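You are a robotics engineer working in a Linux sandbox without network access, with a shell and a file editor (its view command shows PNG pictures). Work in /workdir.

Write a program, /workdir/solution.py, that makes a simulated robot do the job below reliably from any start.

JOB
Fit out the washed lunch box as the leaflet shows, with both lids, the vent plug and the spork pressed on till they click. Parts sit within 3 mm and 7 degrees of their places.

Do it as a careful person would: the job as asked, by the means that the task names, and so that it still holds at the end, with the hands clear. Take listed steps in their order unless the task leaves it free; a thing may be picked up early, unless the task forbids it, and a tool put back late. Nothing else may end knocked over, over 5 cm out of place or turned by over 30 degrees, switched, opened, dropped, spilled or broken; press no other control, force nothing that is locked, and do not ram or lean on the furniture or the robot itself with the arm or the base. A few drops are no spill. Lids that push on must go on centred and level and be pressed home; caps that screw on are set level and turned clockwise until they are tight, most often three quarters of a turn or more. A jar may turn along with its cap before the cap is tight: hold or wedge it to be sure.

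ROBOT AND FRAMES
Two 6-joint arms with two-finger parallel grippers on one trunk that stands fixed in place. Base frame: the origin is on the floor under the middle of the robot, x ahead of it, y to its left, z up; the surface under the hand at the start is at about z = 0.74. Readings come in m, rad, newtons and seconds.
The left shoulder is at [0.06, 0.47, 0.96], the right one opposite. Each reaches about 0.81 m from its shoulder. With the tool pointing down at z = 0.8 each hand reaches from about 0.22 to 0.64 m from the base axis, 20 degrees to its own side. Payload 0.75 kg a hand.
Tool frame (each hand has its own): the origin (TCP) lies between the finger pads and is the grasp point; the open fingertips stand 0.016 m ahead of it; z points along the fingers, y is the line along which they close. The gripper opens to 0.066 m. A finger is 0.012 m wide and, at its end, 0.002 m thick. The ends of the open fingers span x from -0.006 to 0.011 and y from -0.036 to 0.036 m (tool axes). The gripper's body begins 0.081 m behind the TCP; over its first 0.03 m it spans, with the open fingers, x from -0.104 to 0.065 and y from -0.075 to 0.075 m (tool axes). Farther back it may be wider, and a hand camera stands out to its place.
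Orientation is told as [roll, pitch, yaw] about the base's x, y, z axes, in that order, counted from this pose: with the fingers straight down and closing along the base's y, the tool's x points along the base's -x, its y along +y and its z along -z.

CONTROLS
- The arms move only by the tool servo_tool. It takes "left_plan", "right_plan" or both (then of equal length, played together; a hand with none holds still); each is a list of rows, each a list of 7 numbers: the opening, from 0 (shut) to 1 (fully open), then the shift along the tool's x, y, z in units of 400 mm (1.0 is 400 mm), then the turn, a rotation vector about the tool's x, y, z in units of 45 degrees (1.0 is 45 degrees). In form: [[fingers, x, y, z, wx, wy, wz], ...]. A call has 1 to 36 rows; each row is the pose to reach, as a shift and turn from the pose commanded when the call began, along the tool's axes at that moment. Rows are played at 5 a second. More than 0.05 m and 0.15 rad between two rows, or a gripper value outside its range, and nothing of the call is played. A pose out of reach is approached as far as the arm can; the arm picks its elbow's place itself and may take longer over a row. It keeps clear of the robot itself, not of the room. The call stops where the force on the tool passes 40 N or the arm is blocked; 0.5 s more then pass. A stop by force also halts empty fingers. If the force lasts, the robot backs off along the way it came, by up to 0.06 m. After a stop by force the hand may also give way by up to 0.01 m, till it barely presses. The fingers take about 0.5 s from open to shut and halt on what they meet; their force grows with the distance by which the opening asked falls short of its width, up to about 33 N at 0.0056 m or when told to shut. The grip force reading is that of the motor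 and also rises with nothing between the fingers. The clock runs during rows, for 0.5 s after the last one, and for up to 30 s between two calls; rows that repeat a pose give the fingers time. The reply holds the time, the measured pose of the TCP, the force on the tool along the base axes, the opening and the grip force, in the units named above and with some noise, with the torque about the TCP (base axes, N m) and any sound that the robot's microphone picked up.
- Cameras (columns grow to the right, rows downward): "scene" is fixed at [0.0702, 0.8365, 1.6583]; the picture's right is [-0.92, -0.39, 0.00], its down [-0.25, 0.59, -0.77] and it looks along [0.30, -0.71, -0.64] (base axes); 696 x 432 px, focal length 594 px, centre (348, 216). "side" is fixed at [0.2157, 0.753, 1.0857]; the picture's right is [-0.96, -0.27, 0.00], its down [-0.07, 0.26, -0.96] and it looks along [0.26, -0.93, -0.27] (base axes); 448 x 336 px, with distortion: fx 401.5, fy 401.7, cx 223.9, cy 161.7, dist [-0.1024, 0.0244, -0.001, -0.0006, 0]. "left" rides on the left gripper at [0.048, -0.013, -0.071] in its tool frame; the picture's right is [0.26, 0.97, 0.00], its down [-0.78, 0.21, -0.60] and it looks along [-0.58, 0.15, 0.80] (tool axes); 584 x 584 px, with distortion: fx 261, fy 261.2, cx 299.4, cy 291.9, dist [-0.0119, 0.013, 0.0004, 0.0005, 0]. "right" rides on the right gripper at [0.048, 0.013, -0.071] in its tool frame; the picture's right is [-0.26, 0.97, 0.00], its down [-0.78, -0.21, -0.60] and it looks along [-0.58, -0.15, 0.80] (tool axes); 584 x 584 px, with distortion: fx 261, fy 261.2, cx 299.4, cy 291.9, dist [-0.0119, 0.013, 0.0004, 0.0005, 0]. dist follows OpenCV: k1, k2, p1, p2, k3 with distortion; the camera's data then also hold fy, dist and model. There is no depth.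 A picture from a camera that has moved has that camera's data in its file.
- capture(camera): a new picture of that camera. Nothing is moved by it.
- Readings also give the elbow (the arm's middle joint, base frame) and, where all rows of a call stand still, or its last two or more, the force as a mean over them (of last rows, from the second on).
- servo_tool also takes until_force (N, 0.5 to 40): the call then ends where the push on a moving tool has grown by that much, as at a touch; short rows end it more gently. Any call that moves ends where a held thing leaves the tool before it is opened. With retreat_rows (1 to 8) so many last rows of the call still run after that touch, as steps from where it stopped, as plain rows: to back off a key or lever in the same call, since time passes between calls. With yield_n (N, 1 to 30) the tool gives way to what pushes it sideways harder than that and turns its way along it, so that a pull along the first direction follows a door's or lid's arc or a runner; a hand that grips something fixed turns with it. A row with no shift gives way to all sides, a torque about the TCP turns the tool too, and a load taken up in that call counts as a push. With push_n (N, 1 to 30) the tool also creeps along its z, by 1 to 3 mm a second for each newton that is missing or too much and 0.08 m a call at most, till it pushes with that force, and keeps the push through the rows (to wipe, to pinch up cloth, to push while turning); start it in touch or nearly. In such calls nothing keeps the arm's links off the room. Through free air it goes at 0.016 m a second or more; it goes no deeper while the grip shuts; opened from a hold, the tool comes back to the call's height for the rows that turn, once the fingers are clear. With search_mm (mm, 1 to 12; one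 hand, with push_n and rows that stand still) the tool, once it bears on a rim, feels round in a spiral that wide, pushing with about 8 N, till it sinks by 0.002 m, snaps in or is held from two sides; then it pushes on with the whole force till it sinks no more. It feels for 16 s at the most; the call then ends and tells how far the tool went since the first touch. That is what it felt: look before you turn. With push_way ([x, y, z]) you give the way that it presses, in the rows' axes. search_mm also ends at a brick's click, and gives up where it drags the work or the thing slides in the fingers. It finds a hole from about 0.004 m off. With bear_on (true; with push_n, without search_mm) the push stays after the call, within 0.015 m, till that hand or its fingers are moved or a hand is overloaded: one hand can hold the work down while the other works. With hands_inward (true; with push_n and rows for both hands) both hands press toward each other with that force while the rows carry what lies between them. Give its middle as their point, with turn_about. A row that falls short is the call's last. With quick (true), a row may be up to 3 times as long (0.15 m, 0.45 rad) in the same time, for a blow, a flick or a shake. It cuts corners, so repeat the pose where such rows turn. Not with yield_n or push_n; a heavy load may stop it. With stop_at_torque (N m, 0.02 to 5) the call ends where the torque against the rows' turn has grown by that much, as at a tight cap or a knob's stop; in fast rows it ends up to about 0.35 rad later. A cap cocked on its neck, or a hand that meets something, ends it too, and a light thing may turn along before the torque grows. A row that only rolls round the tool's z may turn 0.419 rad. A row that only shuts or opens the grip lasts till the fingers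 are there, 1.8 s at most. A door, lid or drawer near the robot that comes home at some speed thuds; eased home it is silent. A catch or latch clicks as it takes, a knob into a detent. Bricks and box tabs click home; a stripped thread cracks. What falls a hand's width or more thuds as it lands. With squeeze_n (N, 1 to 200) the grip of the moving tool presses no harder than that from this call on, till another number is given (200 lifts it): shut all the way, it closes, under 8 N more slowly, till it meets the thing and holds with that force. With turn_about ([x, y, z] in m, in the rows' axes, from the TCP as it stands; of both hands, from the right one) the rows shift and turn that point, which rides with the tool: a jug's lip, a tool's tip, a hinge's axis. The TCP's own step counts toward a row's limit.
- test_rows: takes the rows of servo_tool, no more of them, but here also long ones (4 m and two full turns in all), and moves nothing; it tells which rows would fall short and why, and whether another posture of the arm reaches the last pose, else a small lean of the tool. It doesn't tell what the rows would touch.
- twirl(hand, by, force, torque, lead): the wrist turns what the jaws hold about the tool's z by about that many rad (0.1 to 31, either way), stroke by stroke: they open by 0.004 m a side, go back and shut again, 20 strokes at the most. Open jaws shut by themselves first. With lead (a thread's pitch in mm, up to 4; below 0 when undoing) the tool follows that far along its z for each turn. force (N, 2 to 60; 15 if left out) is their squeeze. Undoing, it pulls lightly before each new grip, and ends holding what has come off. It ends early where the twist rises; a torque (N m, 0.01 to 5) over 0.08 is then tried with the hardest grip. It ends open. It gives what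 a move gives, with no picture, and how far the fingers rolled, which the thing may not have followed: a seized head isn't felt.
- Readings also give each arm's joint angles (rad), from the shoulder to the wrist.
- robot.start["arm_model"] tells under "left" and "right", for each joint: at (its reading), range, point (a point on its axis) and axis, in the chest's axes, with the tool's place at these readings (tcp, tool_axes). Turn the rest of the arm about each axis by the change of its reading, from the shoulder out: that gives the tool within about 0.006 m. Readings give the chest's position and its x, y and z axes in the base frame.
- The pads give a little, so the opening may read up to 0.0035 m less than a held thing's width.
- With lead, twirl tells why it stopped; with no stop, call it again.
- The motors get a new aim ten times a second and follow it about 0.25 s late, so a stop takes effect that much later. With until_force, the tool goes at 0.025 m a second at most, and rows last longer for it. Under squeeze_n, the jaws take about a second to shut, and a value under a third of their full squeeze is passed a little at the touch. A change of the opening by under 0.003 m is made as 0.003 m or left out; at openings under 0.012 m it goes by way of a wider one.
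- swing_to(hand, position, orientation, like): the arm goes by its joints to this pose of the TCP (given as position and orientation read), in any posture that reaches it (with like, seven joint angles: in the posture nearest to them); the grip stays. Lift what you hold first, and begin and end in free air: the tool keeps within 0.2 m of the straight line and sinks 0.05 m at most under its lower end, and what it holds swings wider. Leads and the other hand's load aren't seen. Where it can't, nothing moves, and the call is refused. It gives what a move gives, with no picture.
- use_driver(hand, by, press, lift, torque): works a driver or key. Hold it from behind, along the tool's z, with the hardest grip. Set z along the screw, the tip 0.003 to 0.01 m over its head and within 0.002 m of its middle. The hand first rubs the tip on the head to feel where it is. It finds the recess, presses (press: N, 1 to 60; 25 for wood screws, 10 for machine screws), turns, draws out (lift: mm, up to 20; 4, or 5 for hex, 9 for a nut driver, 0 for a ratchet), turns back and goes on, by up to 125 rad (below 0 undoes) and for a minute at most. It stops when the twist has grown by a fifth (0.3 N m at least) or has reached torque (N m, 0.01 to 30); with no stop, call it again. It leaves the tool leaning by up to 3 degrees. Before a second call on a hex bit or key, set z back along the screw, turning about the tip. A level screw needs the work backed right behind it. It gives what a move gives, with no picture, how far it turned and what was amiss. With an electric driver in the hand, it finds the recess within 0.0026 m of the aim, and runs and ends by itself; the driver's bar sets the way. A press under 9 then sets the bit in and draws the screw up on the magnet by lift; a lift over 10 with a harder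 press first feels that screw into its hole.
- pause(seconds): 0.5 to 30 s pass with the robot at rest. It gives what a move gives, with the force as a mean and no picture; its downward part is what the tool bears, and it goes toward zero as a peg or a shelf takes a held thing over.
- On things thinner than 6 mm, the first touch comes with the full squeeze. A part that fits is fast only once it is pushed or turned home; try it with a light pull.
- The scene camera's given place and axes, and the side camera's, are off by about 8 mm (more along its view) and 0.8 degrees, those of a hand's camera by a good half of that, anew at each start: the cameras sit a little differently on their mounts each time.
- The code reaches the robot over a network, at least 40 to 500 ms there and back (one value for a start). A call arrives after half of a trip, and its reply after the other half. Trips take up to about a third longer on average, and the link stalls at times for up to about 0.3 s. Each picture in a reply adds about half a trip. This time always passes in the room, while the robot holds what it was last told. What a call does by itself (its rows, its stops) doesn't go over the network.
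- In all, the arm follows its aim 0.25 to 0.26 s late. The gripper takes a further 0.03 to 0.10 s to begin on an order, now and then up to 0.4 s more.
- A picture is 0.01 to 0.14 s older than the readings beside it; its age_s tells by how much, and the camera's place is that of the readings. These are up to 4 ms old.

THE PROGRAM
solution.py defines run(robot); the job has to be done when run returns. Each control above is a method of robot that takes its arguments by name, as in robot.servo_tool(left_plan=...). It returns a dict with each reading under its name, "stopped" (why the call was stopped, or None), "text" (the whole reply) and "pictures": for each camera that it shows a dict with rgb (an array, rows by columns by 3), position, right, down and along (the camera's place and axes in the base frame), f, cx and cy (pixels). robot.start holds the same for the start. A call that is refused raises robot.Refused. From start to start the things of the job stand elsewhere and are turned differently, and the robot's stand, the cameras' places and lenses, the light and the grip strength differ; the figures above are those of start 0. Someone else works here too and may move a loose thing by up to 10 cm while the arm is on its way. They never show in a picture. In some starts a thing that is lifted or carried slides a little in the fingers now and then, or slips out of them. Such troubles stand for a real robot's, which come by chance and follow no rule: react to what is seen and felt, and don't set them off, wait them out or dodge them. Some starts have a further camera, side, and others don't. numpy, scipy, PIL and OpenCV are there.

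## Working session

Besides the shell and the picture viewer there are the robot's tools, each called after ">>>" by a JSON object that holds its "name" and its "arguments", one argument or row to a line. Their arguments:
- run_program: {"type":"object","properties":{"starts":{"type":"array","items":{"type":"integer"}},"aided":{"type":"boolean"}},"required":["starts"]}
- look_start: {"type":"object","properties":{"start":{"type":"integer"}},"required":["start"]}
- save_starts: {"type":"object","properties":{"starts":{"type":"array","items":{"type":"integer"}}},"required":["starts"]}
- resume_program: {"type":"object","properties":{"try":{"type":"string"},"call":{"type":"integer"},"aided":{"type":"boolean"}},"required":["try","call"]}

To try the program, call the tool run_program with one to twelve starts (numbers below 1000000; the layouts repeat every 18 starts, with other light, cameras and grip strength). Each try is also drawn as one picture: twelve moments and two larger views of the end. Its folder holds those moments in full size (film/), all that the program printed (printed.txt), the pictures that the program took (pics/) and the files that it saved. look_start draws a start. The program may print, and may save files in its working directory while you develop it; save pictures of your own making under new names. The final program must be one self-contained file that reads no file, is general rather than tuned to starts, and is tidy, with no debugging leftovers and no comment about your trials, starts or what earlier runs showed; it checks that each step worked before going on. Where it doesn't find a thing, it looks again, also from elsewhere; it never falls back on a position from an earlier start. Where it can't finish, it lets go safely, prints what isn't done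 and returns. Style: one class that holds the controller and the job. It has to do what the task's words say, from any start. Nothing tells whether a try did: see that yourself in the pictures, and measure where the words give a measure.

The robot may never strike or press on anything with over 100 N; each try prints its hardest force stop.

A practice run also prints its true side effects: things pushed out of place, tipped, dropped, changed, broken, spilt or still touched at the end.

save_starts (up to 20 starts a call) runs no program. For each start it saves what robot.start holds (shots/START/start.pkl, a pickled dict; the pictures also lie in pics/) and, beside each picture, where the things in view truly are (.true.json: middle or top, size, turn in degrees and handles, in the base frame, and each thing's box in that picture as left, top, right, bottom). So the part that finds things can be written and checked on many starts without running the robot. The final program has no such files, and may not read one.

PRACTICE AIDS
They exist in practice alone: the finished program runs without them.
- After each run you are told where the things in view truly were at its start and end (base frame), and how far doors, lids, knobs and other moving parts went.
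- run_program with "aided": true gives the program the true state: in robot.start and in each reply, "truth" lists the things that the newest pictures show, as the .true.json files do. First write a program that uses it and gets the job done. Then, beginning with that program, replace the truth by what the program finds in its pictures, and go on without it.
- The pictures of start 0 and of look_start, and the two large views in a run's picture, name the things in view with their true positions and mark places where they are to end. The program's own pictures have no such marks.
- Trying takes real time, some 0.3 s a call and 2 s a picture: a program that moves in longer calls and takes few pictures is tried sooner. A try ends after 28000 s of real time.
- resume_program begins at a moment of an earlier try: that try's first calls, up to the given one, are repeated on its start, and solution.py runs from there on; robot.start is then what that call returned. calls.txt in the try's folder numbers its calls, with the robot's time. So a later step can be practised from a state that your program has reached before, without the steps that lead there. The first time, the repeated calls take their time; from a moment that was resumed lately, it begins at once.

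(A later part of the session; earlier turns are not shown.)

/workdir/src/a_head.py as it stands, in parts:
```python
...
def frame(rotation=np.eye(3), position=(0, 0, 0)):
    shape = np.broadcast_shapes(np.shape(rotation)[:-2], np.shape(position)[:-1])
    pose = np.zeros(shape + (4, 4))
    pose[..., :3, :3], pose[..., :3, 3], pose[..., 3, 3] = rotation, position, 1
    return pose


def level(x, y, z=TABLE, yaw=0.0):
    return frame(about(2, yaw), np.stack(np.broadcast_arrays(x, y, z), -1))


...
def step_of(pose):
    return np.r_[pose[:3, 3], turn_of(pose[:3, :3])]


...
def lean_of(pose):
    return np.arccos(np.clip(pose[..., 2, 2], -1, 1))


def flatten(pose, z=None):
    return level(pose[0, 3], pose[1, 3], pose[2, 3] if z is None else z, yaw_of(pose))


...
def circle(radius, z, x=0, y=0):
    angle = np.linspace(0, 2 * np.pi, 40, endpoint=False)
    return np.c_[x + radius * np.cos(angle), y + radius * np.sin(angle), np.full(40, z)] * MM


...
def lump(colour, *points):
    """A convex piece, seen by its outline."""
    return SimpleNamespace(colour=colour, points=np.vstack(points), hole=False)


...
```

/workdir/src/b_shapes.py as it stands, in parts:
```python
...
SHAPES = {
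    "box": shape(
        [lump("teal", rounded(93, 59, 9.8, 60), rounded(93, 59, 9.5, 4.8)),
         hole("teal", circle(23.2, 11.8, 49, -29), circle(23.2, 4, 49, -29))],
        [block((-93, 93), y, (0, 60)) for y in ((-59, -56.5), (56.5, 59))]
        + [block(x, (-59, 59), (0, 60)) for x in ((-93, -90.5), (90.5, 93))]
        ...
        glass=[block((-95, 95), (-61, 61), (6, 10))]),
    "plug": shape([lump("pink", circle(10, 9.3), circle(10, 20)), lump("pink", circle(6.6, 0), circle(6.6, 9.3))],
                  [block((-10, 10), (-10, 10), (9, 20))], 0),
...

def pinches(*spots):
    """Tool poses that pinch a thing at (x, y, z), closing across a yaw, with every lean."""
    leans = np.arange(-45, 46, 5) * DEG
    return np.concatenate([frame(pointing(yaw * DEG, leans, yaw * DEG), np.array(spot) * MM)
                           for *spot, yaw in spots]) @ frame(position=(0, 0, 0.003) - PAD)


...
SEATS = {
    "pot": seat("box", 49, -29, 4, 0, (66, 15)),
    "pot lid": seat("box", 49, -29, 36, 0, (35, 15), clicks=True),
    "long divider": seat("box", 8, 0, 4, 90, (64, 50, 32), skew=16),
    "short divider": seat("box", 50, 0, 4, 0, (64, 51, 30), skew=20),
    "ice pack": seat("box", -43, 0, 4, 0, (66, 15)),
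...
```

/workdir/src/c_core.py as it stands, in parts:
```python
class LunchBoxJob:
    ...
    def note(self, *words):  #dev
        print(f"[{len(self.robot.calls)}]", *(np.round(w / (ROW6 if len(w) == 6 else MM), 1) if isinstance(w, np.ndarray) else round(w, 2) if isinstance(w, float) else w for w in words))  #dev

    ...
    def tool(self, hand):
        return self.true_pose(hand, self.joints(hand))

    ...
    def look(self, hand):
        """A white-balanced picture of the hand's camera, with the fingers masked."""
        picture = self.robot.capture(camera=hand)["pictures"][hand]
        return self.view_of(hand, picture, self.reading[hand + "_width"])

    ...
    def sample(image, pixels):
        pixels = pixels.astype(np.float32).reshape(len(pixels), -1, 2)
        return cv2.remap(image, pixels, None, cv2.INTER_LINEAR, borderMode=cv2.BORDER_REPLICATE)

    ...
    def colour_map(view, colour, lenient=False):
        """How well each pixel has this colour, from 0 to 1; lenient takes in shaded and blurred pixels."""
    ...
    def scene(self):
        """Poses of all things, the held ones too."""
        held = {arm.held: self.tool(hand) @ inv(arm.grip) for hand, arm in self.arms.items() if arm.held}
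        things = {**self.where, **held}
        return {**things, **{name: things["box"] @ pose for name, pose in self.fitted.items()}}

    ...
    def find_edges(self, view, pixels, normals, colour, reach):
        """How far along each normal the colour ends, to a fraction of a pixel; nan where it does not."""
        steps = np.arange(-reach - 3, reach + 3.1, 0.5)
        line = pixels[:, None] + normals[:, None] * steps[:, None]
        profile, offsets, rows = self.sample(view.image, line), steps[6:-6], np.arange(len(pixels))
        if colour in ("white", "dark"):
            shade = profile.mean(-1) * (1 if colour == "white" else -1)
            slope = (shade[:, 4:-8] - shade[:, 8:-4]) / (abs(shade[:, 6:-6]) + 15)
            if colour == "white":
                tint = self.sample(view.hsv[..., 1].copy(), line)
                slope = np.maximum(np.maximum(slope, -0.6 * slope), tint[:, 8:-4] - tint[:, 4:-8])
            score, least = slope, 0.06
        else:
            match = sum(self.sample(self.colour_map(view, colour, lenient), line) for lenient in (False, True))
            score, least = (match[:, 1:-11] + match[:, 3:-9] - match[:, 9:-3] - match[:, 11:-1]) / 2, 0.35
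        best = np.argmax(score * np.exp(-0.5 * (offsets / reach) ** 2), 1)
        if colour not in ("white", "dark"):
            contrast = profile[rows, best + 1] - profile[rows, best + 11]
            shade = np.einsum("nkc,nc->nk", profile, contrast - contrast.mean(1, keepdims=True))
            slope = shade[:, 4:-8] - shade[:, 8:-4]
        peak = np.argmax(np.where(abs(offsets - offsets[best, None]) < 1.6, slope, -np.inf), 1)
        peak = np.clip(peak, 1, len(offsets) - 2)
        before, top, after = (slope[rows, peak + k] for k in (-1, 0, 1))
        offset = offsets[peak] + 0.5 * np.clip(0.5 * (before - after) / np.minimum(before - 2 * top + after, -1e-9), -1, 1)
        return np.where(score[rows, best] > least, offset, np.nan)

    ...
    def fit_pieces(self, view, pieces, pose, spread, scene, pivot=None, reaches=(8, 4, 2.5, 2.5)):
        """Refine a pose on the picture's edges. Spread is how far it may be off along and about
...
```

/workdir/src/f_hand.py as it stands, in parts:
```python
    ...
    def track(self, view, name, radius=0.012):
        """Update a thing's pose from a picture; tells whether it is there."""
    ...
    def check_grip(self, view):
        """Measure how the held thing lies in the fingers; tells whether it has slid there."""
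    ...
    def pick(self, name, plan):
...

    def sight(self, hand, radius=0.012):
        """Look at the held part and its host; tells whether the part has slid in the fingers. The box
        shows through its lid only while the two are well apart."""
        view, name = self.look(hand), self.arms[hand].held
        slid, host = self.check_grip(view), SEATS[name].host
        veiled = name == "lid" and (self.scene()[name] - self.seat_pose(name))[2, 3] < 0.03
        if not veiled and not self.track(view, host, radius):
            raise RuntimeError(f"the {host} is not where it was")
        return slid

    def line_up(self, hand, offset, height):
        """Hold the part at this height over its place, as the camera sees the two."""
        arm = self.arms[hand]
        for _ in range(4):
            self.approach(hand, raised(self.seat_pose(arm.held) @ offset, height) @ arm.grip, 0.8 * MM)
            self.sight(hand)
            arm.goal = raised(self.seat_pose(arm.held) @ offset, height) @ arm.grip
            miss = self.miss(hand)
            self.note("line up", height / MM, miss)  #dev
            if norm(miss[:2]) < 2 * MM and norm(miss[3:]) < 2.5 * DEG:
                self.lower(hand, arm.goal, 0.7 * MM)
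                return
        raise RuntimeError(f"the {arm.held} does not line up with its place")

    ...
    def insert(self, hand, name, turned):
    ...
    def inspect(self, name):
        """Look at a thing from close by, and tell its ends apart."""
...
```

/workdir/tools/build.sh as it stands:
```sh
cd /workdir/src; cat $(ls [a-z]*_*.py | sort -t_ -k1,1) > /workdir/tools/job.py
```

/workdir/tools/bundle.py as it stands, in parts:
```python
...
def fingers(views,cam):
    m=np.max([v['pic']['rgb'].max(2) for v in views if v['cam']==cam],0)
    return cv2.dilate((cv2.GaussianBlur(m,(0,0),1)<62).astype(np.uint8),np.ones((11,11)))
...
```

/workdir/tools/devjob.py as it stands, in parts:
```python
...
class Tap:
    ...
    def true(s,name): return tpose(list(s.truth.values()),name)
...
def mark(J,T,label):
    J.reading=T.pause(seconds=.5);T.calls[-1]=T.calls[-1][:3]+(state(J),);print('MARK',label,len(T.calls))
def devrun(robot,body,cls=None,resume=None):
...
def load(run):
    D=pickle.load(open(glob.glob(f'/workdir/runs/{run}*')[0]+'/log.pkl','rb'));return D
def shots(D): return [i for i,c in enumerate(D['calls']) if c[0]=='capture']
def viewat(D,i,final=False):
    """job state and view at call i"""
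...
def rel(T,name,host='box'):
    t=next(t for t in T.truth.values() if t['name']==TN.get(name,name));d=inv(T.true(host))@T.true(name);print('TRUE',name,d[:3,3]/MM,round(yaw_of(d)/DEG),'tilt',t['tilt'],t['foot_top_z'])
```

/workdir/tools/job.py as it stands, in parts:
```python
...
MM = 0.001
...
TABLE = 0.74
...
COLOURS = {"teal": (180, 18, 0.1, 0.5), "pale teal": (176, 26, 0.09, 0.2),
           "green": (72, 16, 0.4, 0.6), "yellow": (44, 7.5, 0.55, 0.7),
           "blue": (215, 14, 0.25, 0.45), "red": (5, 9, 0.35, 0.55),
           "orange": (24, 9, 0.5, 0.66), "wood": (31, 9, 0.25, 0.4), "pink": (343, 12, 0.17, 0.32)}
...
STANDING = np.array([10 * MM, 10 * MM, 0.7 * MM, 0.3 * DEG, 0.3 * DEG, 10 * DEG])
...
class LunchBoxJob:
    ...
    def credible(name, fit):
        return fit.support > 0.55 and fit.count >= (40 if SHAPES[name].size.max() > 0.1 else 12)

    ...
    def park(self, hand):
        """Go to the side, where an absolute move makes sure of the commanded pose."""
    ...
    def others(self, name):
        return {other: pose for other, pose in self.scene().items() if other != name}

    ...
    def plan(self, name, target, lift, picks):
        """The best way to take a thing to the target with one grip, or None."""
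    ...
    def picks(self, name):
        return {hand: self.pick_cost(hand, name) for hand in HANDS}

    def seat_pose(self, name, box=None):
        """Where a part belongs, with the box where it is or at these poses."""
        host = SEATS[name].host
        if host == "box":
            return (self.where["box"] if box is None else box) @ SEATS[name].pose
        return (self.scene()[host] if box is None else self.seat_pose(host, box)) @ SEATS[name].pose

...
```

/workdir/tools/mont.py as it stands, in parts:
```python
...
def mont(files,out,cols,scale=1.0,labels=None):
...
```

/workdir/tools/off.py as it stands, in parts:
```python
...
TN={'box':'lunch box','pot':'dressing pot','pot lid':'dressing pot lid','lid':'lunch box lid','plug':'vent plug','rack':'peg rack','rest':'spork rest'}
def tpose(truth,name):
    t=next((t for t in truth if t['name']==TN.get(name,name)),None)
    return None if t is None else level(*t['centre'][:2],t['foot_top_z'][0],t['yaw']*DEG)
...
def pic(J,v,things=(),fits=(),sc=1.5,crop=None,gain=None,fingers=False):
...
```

View /workdir/view/a.png

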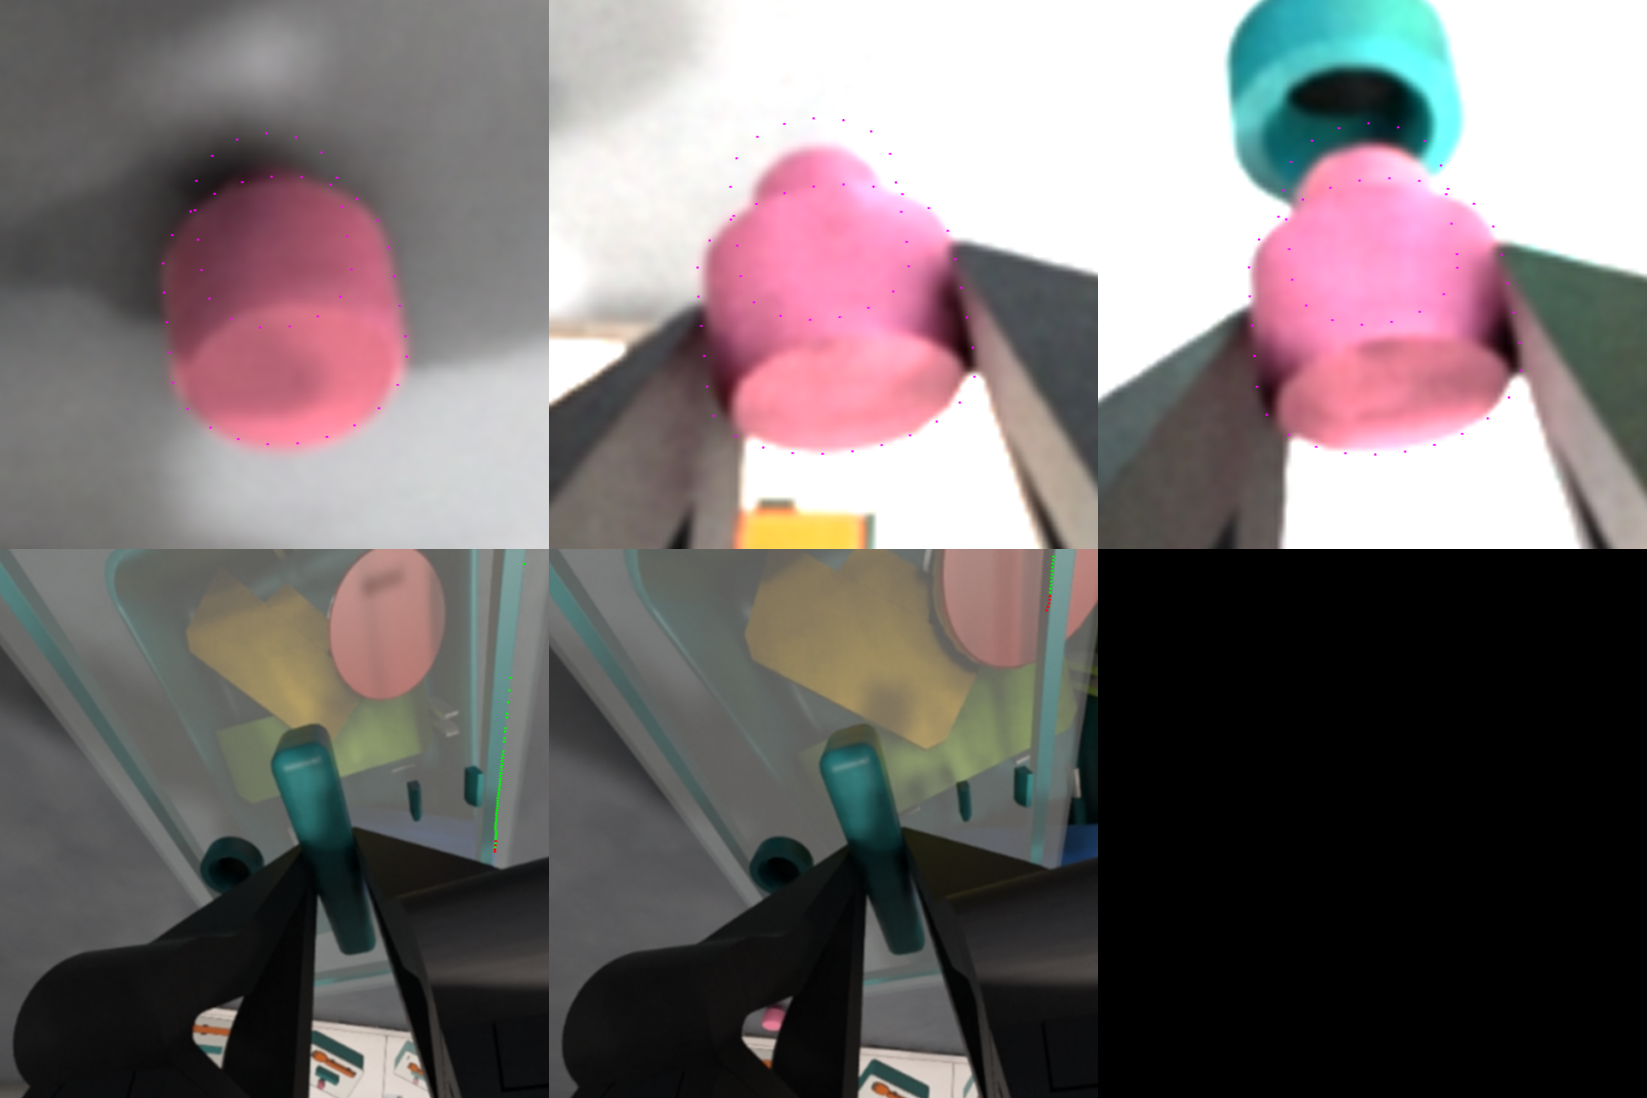

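```bash
cd /workdir/tools; cat > t15.py <<'E'
from devjob import *
D=load('013');ims=[]
VS=[viewat(D,i-1) for i in (362,382)]
res=[]
for r0 in (2.5,3.5,4.5,5.5):
  for r1 in (4.5,5,5.5,6):
   for z1 in (1.5,3,5):
    for zh in (8,9,10):
     if r0>r1: continue
     pcs=[lump("pink", circle(10, zh), circle(10, 20)), lump("pink", circle(r0, 0), circle(r1, z1),circle(r1, 9.3))];c=[]
     for J,v,tr in VS:
        f=J.fit_pieces(v,pcs,J.scene()['plug'],np.array([2*MM,2*MM,1*MM,.3*DEG,.3*DEG,DEG]),{},reaches=(4,2.5));c.append(f.support)
     res.append((round(sum(c),2),r0,r1,z1,zh))
print(sorted(res)[::-1][:12])
for i in (319,333):
    J,v,tr=viewat(D,i-1);im=v.image;t=((im[...,1]+im[...,2])/2-im[...,0])/(im.mean(-1)+5)
    t2=(im[...,1]-im[...,0])/(im.mean(-1)+5)
    for q in (t,t2): ims.append(cv2.resize(cv2.applyColorMap(np.uint8(np.clip((q+.1)/.4,0,1)*255),cv2.COLORMAP_TURBO)[:420],None,fx=1.3,fy=1.3))
mont(ims,'../view/a.png',2)
E
python3 t15.py
```

```text
[(np.float64(1.88), 3.5, 5.5, 1.5, 8), (np.float64(1.88), 2.5, 5.5, 1.5, 8), (np.float64(1.87), 4.5, 5.5, 1.5, 8), (np.float64(1.85), 3.5, 6, 3, 9), (np.float64(1.85), 3.5, 5.5, 3, 9), (np.float64(1.85), 3.5, 5, 1.5, 9), (np.float64(1.85), 2.5, 5, 1.5, 9), (np.float64(1.83), 4.5, 6, 3, 8), (np.float64(1.83), 2.5, 5.5, 3, 10), (np.float64(1.82), 4.5, 5.5, 5, 8), (np.float64(1.82), 4.5, 4.5, 5, 8), (np.float64(1.82), 4.5, 4.5, 3, 8)]
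```

View /workdir/view/a.png

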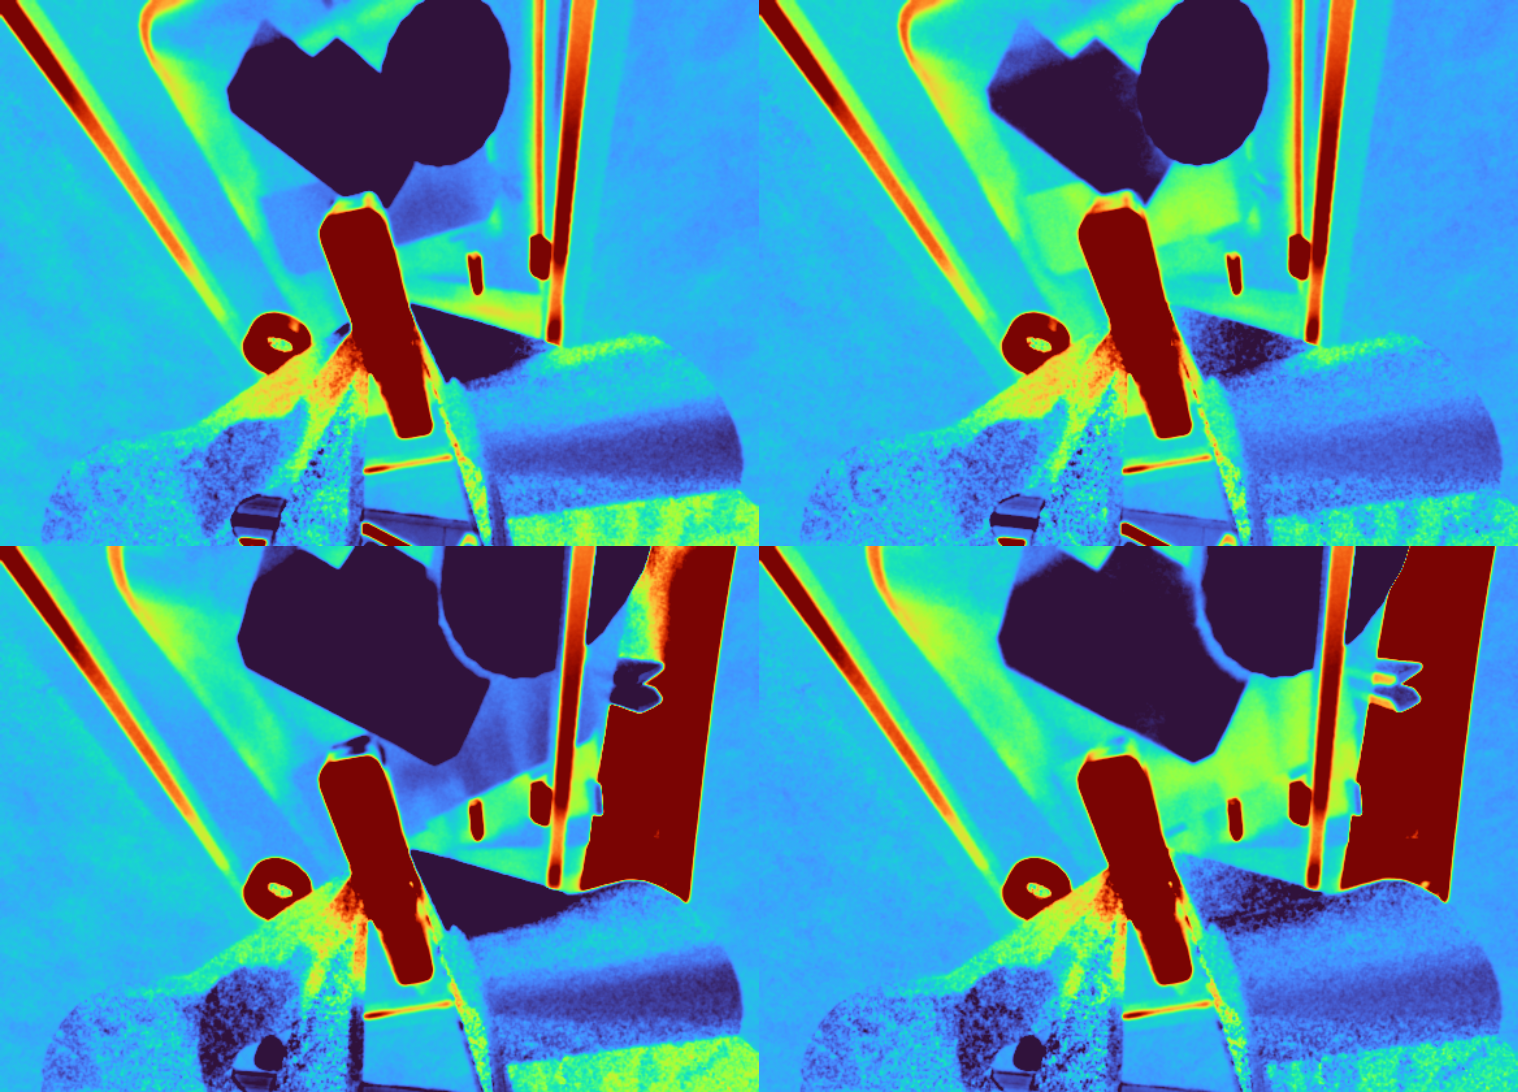

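```bash
cd /workdir/src; python3 - <<'E'
s=open('b_shapes.py').read()
s=s.replace('lump("pink", circle(6.6, 0), circle(6.6, 9.3))','lump("pink", circle(3.5, 0), circle(5.5, 2), circle(5.5, 9))').replace('circle(10, 9.3), circle(10, 20)','circle(10, 8.7), circle(10, 20)')
s=s.replace('''}



def pinches''','''}
VEILED_BOX = [lump("tint", SHAPES["box"].pieces[0].points)]


def pinches''')
open('b_shapes.py','w').write(s)
s=open('c_core.py').read()
old=s[s.index("        if colour in (\"white\", \"dark\"):\n"):s.index("        peak = np.argmax(np.where(abs(offsets")]
new='''        closeness = np.exp(-0.5 * (offsets / reach) ** 2)

        def drop(values):
            return values[:, 4:-8] - values[:, 8:-4]

        if colour in COLOURS:
            match = sum(self.sample(self.colour_map(view, colour, lenient), line) for lenient in (False, True))
            score, least = (match[:, 1:-11] + match[:, 3:-9] - match[:, 9:-3] - match[:, 11:-1]) / 2, 0.35
            best = np.argmax(score * closeness, 1)
            contrast = profile[rows, best + 1] - profile[rows, best + 11]
            slope = drop(np.einsum("nkc,nc->nk", profile, contrast - contrast.mean(1, keepdims=True)))
        else:
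            shade = profile.mean(-1) + 15
            slope, least = -drop(shade) / shade[:, 6:-6], 0.06
            if colour == "white":
                slope = np.max([-slope, 0.6 * slope, -drop(self.sample(view.hsv[..., 1].copy(), line))], 0)
            elif colour == "tint":
                slope, least = drop(profile @ (-1, 0.5, 0.5) / shade), 0.012
            score, best = slope, np.argmax(slope * closeness, 1)
'''
s=s.replace(old,new)
open('c_core.py','w').write(s)
s=open('f_hand.py').read()
old=s[s.index("    def sight(self"):s.index("    def line_up(self")]
new='''    def track_veiled_box(self, view):
        """Update the box's pose from its outline, which shows faintly through the held lid."""
        box = flatten(self.where["box"], TABLE)
        fit = max((self.fit_pieces(view, VEILED_BOX, box @ level(x * MM, y * MM, 0), STANDING, self.others("box"))
                   for x in (0, -5, 5) for y in (0, -5, 5)), key=lambda fit: fit.count)
        self.note("veiled", fit.count, fit.support, step_of(inv(self.where["box"]) @ fit.pose), fit.doubt)  #dev
        if not self.credible("box", fit) or fit.doubt[:2].max() > 0.5 * MM:
            return False
        self.where["box"] = fit.pose
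        return True

    def sight(self, hand, radius=0.012):
        """Look at the held part and its host; tells whether the part has slid in the fingers."""
        view, name = self.look(hand), self.arms[hand].held
        slid, host = self.check_grip(view), SEATS[name].host
        if name != "lid":
            seen = self.track(view, host, radius)
        else:
            seen = (self.scene()[name] - self.seat_pose(name))[2, 3] < 0.03 or self.track_veiled_box(view)
        if not seen:
            raise RuntimeError(f"the {host} is not where it was")
        return slid

'''
s=s.replace(old,new)
open('f_hand.py','w').write(s)
E
sh ../tools/build.sh; cd ../tools; cat > t15.py <<'E'
from devjob import *
D=load('013')
for i in (319,):
    J,v,tr=viewat(D,i-1);J.robot=SimpleNamespace(calls=[0]*i);J.where['box']=level(.007,-.002,0)@tpose(tr,'box');J.track_veiled_box(v)
E
python3 t15.py; cat > ../solution.py <<'E'
import sys; sys.path.insert(0,'/workdir/tools')
from devjob import *
def body(J,T):
    J.where['spork']=T.true('spork');J.feet['spork']=.012
    for n in list(SEATS)[2:]:
        J.inspect(n);p=J.plan(n,J.seat_pose(n),SEATS[n].stops[0],J.picks(n));print('=====',n,p.hand,p.cost,np.degrees(np.arcsin(p.grip[2,0])))
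        J.pick(n,p);J.insert(p.hand,n,p.turn);J.look(p.hand);rel(T,n);mark(J,T,n)
    J.park(p.hand)
def run(robot):
    import io,contextlib
    with open('full.txt','w') as f, contextlib.redirect_stdout(f): devrun(robot,body,resume=('013',165))
E
```

```text
[319] veiled 108 0.84 [ 0.1  0.7  0.5  0.  -0.6 -0.6] [0.1 0.2 0.1 0.3 0.2 0.1]
```

>>> {"name": "resume_program", "arguments": {
  "try": "013_start15",
  "call": 165,
  "aided": true
}}

```text
start 15: the program ran to its end; ended at 495 s after 207 calls; force stops 0; side effects: lunch short is still touched; picture: runs/014_start15/film.png
truly, at the start (base frame, m): lunch box middle [0.409, -0.071, 0.77], turned 153.0 degrees; dressing pot middle [0.335, 0.324, 0.76], turned 24.0 degrees; long divider middle [0.545, 0.168, 0.774], turned -65.0 degrees; short divider middle [0.507, 0.151, 0.774], turned -65.0 degrees; ice pack middle [0.297, 0.123, 0.751], turned 9.0 degrees; dressing pot lid middle [0.39, 0.14, 0.746], turned -150.0 degrees; lunch box lid middle [0.475, -0.352, 0.757], turned 96.0 degrees; vent plug middle [0.611, -0.097, 0.75], turned -93.0 degrees; spork middle [0.299, -0.267, 0.757], turned -92.0 degrees; spork rest middle [0.299, -0.262, 0.746], turned -92.0 degrees; peg rack middle [0.527, 0.16, 0.755], turned -65.0 degrees
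truly, at the end (base frame, m): lunch box middle [0.364, -0.002, 0.77], turned -163.0 degrees; dressing pot middle [0.308, 0.011, 0.764], turned -22.0 degrees; long divider middle [0.353, -0.005, 0.768], turned -74.0 degrees; short divider middle [0.316, -0.017, 0.836], turned 17.0 degrees; ice pack middle [0.297, 0.123, 0.751], turned 9.0 degrees; dressing pot lid middle [0.308, 0.011, 0.782], turned -166.0 degrees; lunch box lid middle [0.475, -0.352, 0.757], turned 96.0 degrees; vent plug middle [0.611, -0.097, 0.75], turned -93.0 degrees; spork middle [0.299, -0.267, 0.757], turned -92.0 degrees; spork rest middle [0.299, -0.262, 0.746], turned -92.0 degrees; peg rack middle [0.526, 0.16, 0.755], turned -66.0 degrees
```

```bash
cd /workdir; grep -v "^\[[0-9]*\]     down" runs/014_start15/full.txt | cut -c1-170 | head -120
```

```text
[167] track long divider 155 0.9 [-0.2  0.3  0.5  0.   0.1 -0.1] [0.1 0.1 0.4 0.1 0.2 0.1]
[167] flip [(155, 0.9), (141, 0.83)]
===== long divider left 0.40501678320322665 -10.0
[171] track long divider 153 0.91 [ 0.8 -0.3 -0.1  0.  -0.   0. ] [0.1 0.1 0.4 0.1 0.2 0.1]
[171] flip [(150, 0.91), (111, 0.67)]
[174]   lowered 3 [ 0.1  0.2 -0.3  0.2  0.1 -0.1]
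[177]   lowered 3 [ 0.1 -0.2  0.1  0.1 -0.   0.1]
[179] closed 1.7 [ 0.5 -0.  -0.3] -0.12 33.0
[181] grip long divider 110 0.95 [ 1.1 -0.  -0.   0.   0.1 -0. ] | 108 0.93 [ 1.  -0.  -0.1 -0.   0.1 -0.1]
[183] grip long divider 98 0.84 [-0.1 -0.   0.1  0.3 -0.3  0.2] | 101 0.86 [-0.1  0.   0.3  0.3 -0.4  0.2]
[183] track box 327 0.96 [ 4.  -0.4 -0.3  0.   0.1  0.7] [0.1 0.1 0.1 0.1 0.1 0.1]
[187]   lowered 3 [-0.2  0.4 -0.9  0.1  0.3  0. ]
[188] grip long divider 100 0.86 [-0.1  0.   0.  -0.1  0.5 -0.1] | 81 0.92 [-1.1  0.3  1.2  0.2 -0.9 -0. ]
[188] track box 199 0.98 [-0.4 -0.1  0.3 -0.  -0.   0.1] [0.1 0.1 0.1 0.2 0.1 0.1]
[188] line up 64.0 [ 0.2  0.4 -0.6 -0.3  0.1 -0.1]
[188]   lowered 0 [ 0.2  0.4 -0.6 -0.3  0.1 -0.1]
[192]   lowered 4 [ 0.   0.6 -0.6 -0.2  0.1  0.1]
[194] grip long divider 55 0.82 [ 0.9 -0.5  0.8 -1.  -0.2 -0.6] SLID 62 0.9 [ 1.3 -0.1  5.8 -0.5 -0.1 -0.1]
[194] track box 254 0.82 [-0.   0.3  0.2 -0.1 -0.1 -0. ] [0.1 0.1 0.1 0.1 0.1 0. ]
[196]   lowered 2 [ 0.5 -0.4  8.9 -0.1  0.4  0. ]
[199]   lowered 3 [-0.2  0.3 -0.9  0.2  0.6 -0. ]
[200] grip long divider 77 0.69 [ 0.   0.1  0.   0.2  0.2 -0.1] | 80 0.7 [-0.8  0.4  2.   0.5 -1.   0.1]
[200] track box 232 0.93 [-0.   0.9 -0.3 -0.  -0.   0.1] [0.1 0.1 0.1 0.1 0.1 0.1]
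[210] grip long divider 68 0.69 [ 0.4 -0.1 -0.1 -0.3  1.2  0.1] SLID 61 0.92 [ 0.7 -0.3 -1.5 -0.7  1.3 -0. ]
[210] track box 140 0.91 [-0.1  1.7  0.1  0.2  0.4  0.6] [0.1 0.1 0.1 0.1 0.1 0.1]
[210] sunk 1.92 [-2.4  1.1  1.3  0.9  0.5 -0.4]
[213] snaps 0
TRUE long divider [10.7  0.9  4. ] 90 tilt 0 [0.744, 0.792]
MARK long divider 215
[217] track short divider 109 0.9 [-0.1 -0.2  0.5  0.   0.  -0.7] [0.2 0.1 0.5 0.1 0.3 0.1]
===== short divider left 1.4138845217282783 -5.0
[221] track short divider 114 0.95 [ 0.3 -0.1 -0.2  0.  -0.1  0. ] [0.2 0.1 0.4 0.1 0.3 0.1]
[223]   lowered 2 [ 0.1 -0.5 -0.7 -0.  -0.1  0.2]
[226]   lowered 3 [-0.1 -0.7  0.6 -0.1 -0.2  0.1]
[228] closed 1.7 [0.6 0.  1.4] 0.25 33.4
[230] grip short divider 73 0.89 [ 0.6 -0.2 -0.   0.2 -0.2  0.2] | 74 0.91 [ 0.8 -0.3 -1.   0.1 -1.1  0.3]
[232] grip short divider 64 0.78 [ 0.   0.  -0.  -0.  -0.2  0.2] | 65 0.79 [ 0.1 -0.1 -0.7 -0.  -0.4  0.2]
[232] track box 195 0.98 [-0.3 -1.3 -0.1 -0.  -0.  -0.6] [0.1 0.2 0.2 0.3 0.1 0.1]
[235]   lowered 2 [ 0.1 -0.3 -2.   0.1 -0.1  0.1]
[236] grip short divider 62 0.76 [-0.1  0.   0.1 -0.  -0.1  0. ] | 60 0.74 [-0.2  0.1  0.6 -0.  -0.1  0.1]
[236] track box 210 0.97 [ 0.1  0.  -0.2  0.1 -0.1 -0.1] [0.1 0.2 0.1 0.3 0.1 0.1]
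[236] line up 64.0 [-0.1 -0.3 -2.  -0.2  0.   0. ]
[237]   lowered 1 [-0.1 -0.   1.1 -0.2  0.  -0. ]
[239]   lowered 2 [ 0.4 -0.5 -1.1 -0.5 -0.2 -0.1]
[241] grip short divider 56 0.72 [ 0.1  0.  -0.1  0.1  0.5 -0.2] SLID 55 0.93 [-0.   0.1 -0.7  0.3  2.2 -0.7]
[241] track box 211 0.94 [ 0.1 -0.2 -0.2 -0.1  0.1  0.1] [0.1 0.2 0.1 0.2 0.1 0.1]
[245]   lowered 4 [-0.  -0.7  2.7  0.7 -1.5 -0.1]
[250]   lowered 5 [ 0.4  0.2 -1.6  0.9 -1.4  0.2]
[251] grip short divider 48 0.61 [ 0.1 -0.  -0.1 -0.2  0.3 -0. ] | 48 0.69 [ 0.3 -0.  -0.6 -0.2  1.5 -0.4]
[251] track box 232 0.95 [-0.1 -0.2  0.1 -0.1 -0.1 -0. ] [0.  0.1 0.1 0.2 0.1 0. ]
[259] grip short divider 23 0.43 [-0.3  0.2 -0.1 -0.3  0.1 -0. ] SLID 24 0.67 [ 0.1 -0.2 -2.7 -1.  -4.   0.4]
[259] track box 271 0.94 [-1.3  0.8 -0.2  0.  -0.  -0.1] [0.  0.1 0.1 0.2 0.1 0. ]
[259] sunk 6.14 [ 2.2 -0.1  4.   0.7 -3.1 -0.5]
[259] BLOCKED
[264]   lowered 3 [ 0.1 -0.1  0.7 -0.2 -0.2  0.3]
[265] grip short divider 56 0.69 [ 0.8 -0.4  0.2  0.6  0.5  0.4] | 54 0.86 [-0.3  0.3  4.5  1.1  3.2  0. ]
[265] track box 205 0.95 [ 0.3  0.5  0.1  0.1  0.1 -0.3] [0.1 0.2 0.1 0.3 0.1 0.1]
[265] line up 64.0 [ 1.   0.3  0.9  0.3 -0.9  0.4]
[268]   lowered 3 [ 0.4 -0.   1.2  0.3 -0.9 -0.1]
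[272]   lowered 4 [-0.2  0.  -0.3  0.3 -0.8 -0. ]
[274] grip short divider 59 0.72 [-0.1  0.   0.1  0.1  0.3 -0.1] | 56 0.85 [-0.8  0.5  3.1  0.3  2.1 -0.3]
[274] track box 219 0.96 [ 0.1 -0.5  0.2 -0.1 -0.   0. ] [0.  0.2 0.1 0.3 0.1 0.1]
[277]   lowered 3 [-0.2 -0.4  2.6 -0.  -0.4 -0.1]
[281]   lowered 4 [ 0.4  0.1 -1.9 -0.3 -0.3  0. ]
[282] grip short divider 32 0.42 [-0.2  0.1  0.1 -0.   0.1 -0.2] SLID 30 0.91 [-1.   0.7  2.4  0.5  4.  -1.2]
[282] track box 228 0.93 [ 0.3  0.1 -0.1  0.  -0.   0.1] [0.  0.1 0.1 0.2 0.1 0. ]
[282] BLOCKED
[286]   lowered 2 [-0.2 -0.4  0.1 -0.1 -0.2  0.2]
[287] grip short divider 63 0.76 [ 0.3 -0.1  0.2 -0.1 -1.1  0.5] | 43 0.96 [ 0.3 -0.   1.3 -0.1 -2.   0.8]
[287] track box 213 0.93 [-0.1 -0.3  0.   0.1 -0.1 -0.3] [0.1 0.2 0.1 0.2 0.1 0.1]
[287] line up 64.0 [-0.8  0.2  0.5 -0.3  1.   0.4]
[288]   lowered 1 [ 0.  -0.7  0.8 -0.6  0.9  0.3]
[293]   lowered 5 [ 1.1  0.2  2.6 -0.5  0.6 -0. ]
[295] grip short divider 58 0.7 [ 0.2 -0.   0.1 -0.  -0.4  0.1] SLID 52 0.96 [ 0.2 -0.1  0.4 -0.2 -1.1  0.4]
[295] track box 219 0.96 [ 0.3  0.1 -0.  -0.2  0.   0.2] [0.1 0.1 0.1 0.2 0.1 0.1]
[301]   lowered 6 [-0.4  0.4  4.2 -0.1  0.8  0.1]
[306]   lowered 5 [ 0.1 -0.   1.3 -0.   0.4 -0. ]
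[307] grip short divider 32 0.42 [ 0.   0.  -0.1 -0.5  0.2 -0.2] SLID 30 0.83 [ 0.3  0.1 -1.4 -3.6 -3.6 -0.6]
[307] track box 234 0.96 [ 1.   0.1  0.  -0.   0.   0. ] [0.  0.1 0.1 0.2 0.1 0. ]
[307] BLOCKED
[313]   lowered 4 [ 0.1 -0.2 -0.8 -0.5 -0.3 -0.1]
[314] grip short divider 45 0.63 [-0.4  0.1  0.1 -3.3 -0.2 -0.4] SLID 57 0.69 [-0.7  0.   4.3  3.4  2.9  1.2]
[314] track box 166 0.78 [0.1 1.3 0.  0.2 0.2 0.3] [0.1 0.2 0.1 0.3 0.1 0.1]
[314] line up 64.0 [ 1.8  0.8  3.1  2.6 -3.6  1.7]
[318]   lowered 3 [-0.1  0.3  1.9 -0.   0.  -0.2]
[319] grip short divider 65 0.78 [-0.   0.1 -0.2  0.2  0.3 -0.2] | 62 0.76 [ 0.3 -0.1 -2.   0.2 -0.1 -0.4]
[319] track box 213 0.97 [ 0.1  0.  -0.  -0.  -0.2  0. ] [0.1 0.2 0.1 0.3 0.1 0.1]
[319] line up 64.0 [ 0.   0.3  1.9  0.1 -0.1 -0.3]
[319]   lowered 0 [ 0.   0.3  1.9  0.1 -0.1 -0.3]
[321]   lowered 2 [ 0.2 -0.9 -1.1 -0.3 -0.2 -0.1]
[323] grip short divider 57 0.73 [ 0.1 -0.  -0.2  0.1  0.6 -0.2] SLID 59 0.87 [ 0.3 -0.2 -2.3  0.1  1.1 -0.6]
[323] track box 213 0.95 [ 0.  -0.4  0.1 -0.1  0.   0.1] [0.1 0.2 0.1 0.2 0.1 0.1]
[325]   lowered 2 [ 0.3  0.1  0.5  0.3 -1.3 -0.2]
[329]   lowered 4 [-0.1  0.2 -1.2 -0.1 -0.9  0.1]
[330] grip short divider 33 0.45 [ 0.   0.1 -0.1 -0.4  0.1 -0.2] SLID 33 0.87 [ 1.5 -0.2 -2.6 -0.9  7.7 -1.9]
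[330] track box 234 0.96 [ 0.1  0.1 -0.2 -0.  -0.   0.2] [0.  0.1 0.1 0.2 0.1 0. ]
[330] BLOCKED
[335]   lowered 3 [ 0.5 -0.6  1.6 -0.2 -0.2 -0.1]
[336] grip short divider 63 0.67 [-0.5 -0.1  0.3  0.6 -0.5  0.4] | 65 0.76 [-1.3 -0.2  0.   0.7 -8.4  1.7]
[336] track box 249 0.94 [ 0.1 -0.3  0.1  0.2 -0.1 -0.6] [0.1 0.1 0.1 0.2 0.1 0.1]
[336] line up 64.0 [-0.8  0.6  1.9  0.   0.3 -0.1]
[338]   lowered 2 [-0.3  0.4  1.9 -0.1  0.2 -0. ]
[340]   lowered 2 [ 0.1 -0.  -1.1 -0.4  0.1 -0.1]
[342] grip short divider 62 0.73 [ 0.9 -0.3  0.2 -0.3 -0.4  0.6] | 62 0.84 [-1.5  0.4  3.1  0.3 -6.3  1.3]
[342] track box 241 0.93 [-0.  -0.4  0.2 -0.2 -0.   0. ] [0.  0.1 0.1 0.2 0.1 0.1]
[345]   lowered 3 [ 0.6  0.4  3.  -0.5  0.1  0. ]
[348] BLOCKED
[352]   lowered 2 [-0.  -0.2 -1.9  0.1 -0.3  0.1]
[353] grip short divider 57 0.62 [ 0.1  0.1  0.1  0.1 -0.3 -0.2] SLID 61 0.82 [-2.3  0.6  2.3  0.7 -6.5  0.5]
[353] track box 245 0.92 [-0.3  2.5 -0.1  0.2  0.   0.1] [0.1 0.1 0.1 0.2 0.1 0.1]
[353] line up 64.0 [-6.4 -2.3 -0.3  0.9  6.1  0.7]
[356]   lowered 2 [-0.  -0.5  0.6  0.  -0.3  0. ]
[357] grip short divider 60 0.73 [-0.2  0.  -0.   0.1 -0.6  0.1] | 54 0.96 [-0.  -0.1 -0.1 -0.  -1.4  0.3]
[357] track box 212 0.95 [-0.1  0.1  0.1  0.   0.   0. ] [0.1 0.2 0.1 0.2 0.1 0.1]
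[357] line up 64.0 [-0.6 -0.5  0.6  0.1  0.3  0.1]
[359]   lowered 2 [-0.6 -0.5  1.2  0.1  0.3  0.1]
[362]   lowered 3 [ 0.7  0.4  0.1  0.1  0.3 -0. ]
[364] grip short divider 56 0.69 [ 0.2 -0.1 -0.1 -0.1 -0.2  0.2] SLID 55 0.95 [ 0.5 -0.3 -1.8 -0.2 -0.8  0.1]
[364] track box 214 0.96 [ 0.3 -0.2 -0.1 -0.1  0.   0.1] [0.1 0.1 0.1 0.2 0.1 0.1]
[365]   lowered 1 [ 0.5 -0.1  0.9 -0.6  0.6  0.3]
```

```bash
cd /workdir/tools; cat > showh.py <<'E'
"""showh.py RUN scale call ... : held part, steady fit, with truth relative to host"""
from devjob import *
D=load(sys.argv[1]);ims=[];sc=float(sys.argv[2])
for a in sys.argv[3:]:
    i=min(k+1 for k in shots(D) if k+1>=int(a));J,v,tr=viewat(D,i-1);J.robot=SimpleNamespace(calls=[0]*i);arm=J.arms[v.hand];n=arm.held
    P=J.scene()[n];f=J.fit(v,n,P,IN_HAND,pivot=J.tool(v.hand)@frame(position=PAD));T=tpose(tr,n);B=tpose(tr,'box')
    e=inv(J.where['box'])@P
    print(i,n,f.count,round(f.support,2),'est',e[:3,3]*1000,'lean %.1f'%(lean_of(e)/DEG),'true',T is not None and B is not None and ((inv(B)@T)[:3,3]*1000,[t['tilt'] for t in tr if t['name']==TN.get(n,n)]),'w %.1f'%(v.opening*1000))
    im=pic(J,v,things=[(n,P)],fits=[f],sc=sc,crop=(200,20,420,360));cv2.putText(im,str(i),(4,20),0,.7,(0,255,255),2);ims.append(im)
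mont(ims,'../view/a.png',4)
E
python3 showh.py 014 2.2 194 210 241 251 259 282 307 330
```

```text
194 long divider 66 0.8 est [ 9.3 -0.9 51.4] lean 0.4 true (array([12.4, -0.6, 44. ]), [1]) w 1.7
210 long divider 67 0.68 est [7.2 1.5 4.1] lean 1.1 true (array([10.7,  0.9,  4. ]), [0]) w 1.7
241 short divider 55 0.71 est [49.4 -0.7 52. ] lean 0.1 true (array([50. , -0.6, 51. ]), [1]) w 1.7
251 short divider 47 0.6 est [50.3  0.1 35.6] lean 1.6 true (array([50.3,  0.3, 35. ]), [0]) w 1.7
259 short divider 23 0.42 est [49.1  1.4  5.1] lean 1.0 true (array([49.6,  1.6,  4. ]), [1]) w 1.7
282 short divider 33 0.43 est [50.4 -0.1 35.9] lean 0.4 true (array([50.3,  0.3, 31. ]), [2]) w 1.7
307 short divider 32 0.42 est [51.1 -0.1 32.7] lean 0.4 true (array([50. , -0.6, 32. ]), [1]) w 1.7
330 short divider 32 0.44 est [48.9  0.1 35.2] lean 0.9 true (array([48.4,  0.1, 35. ]), [1]) w 1.7
```

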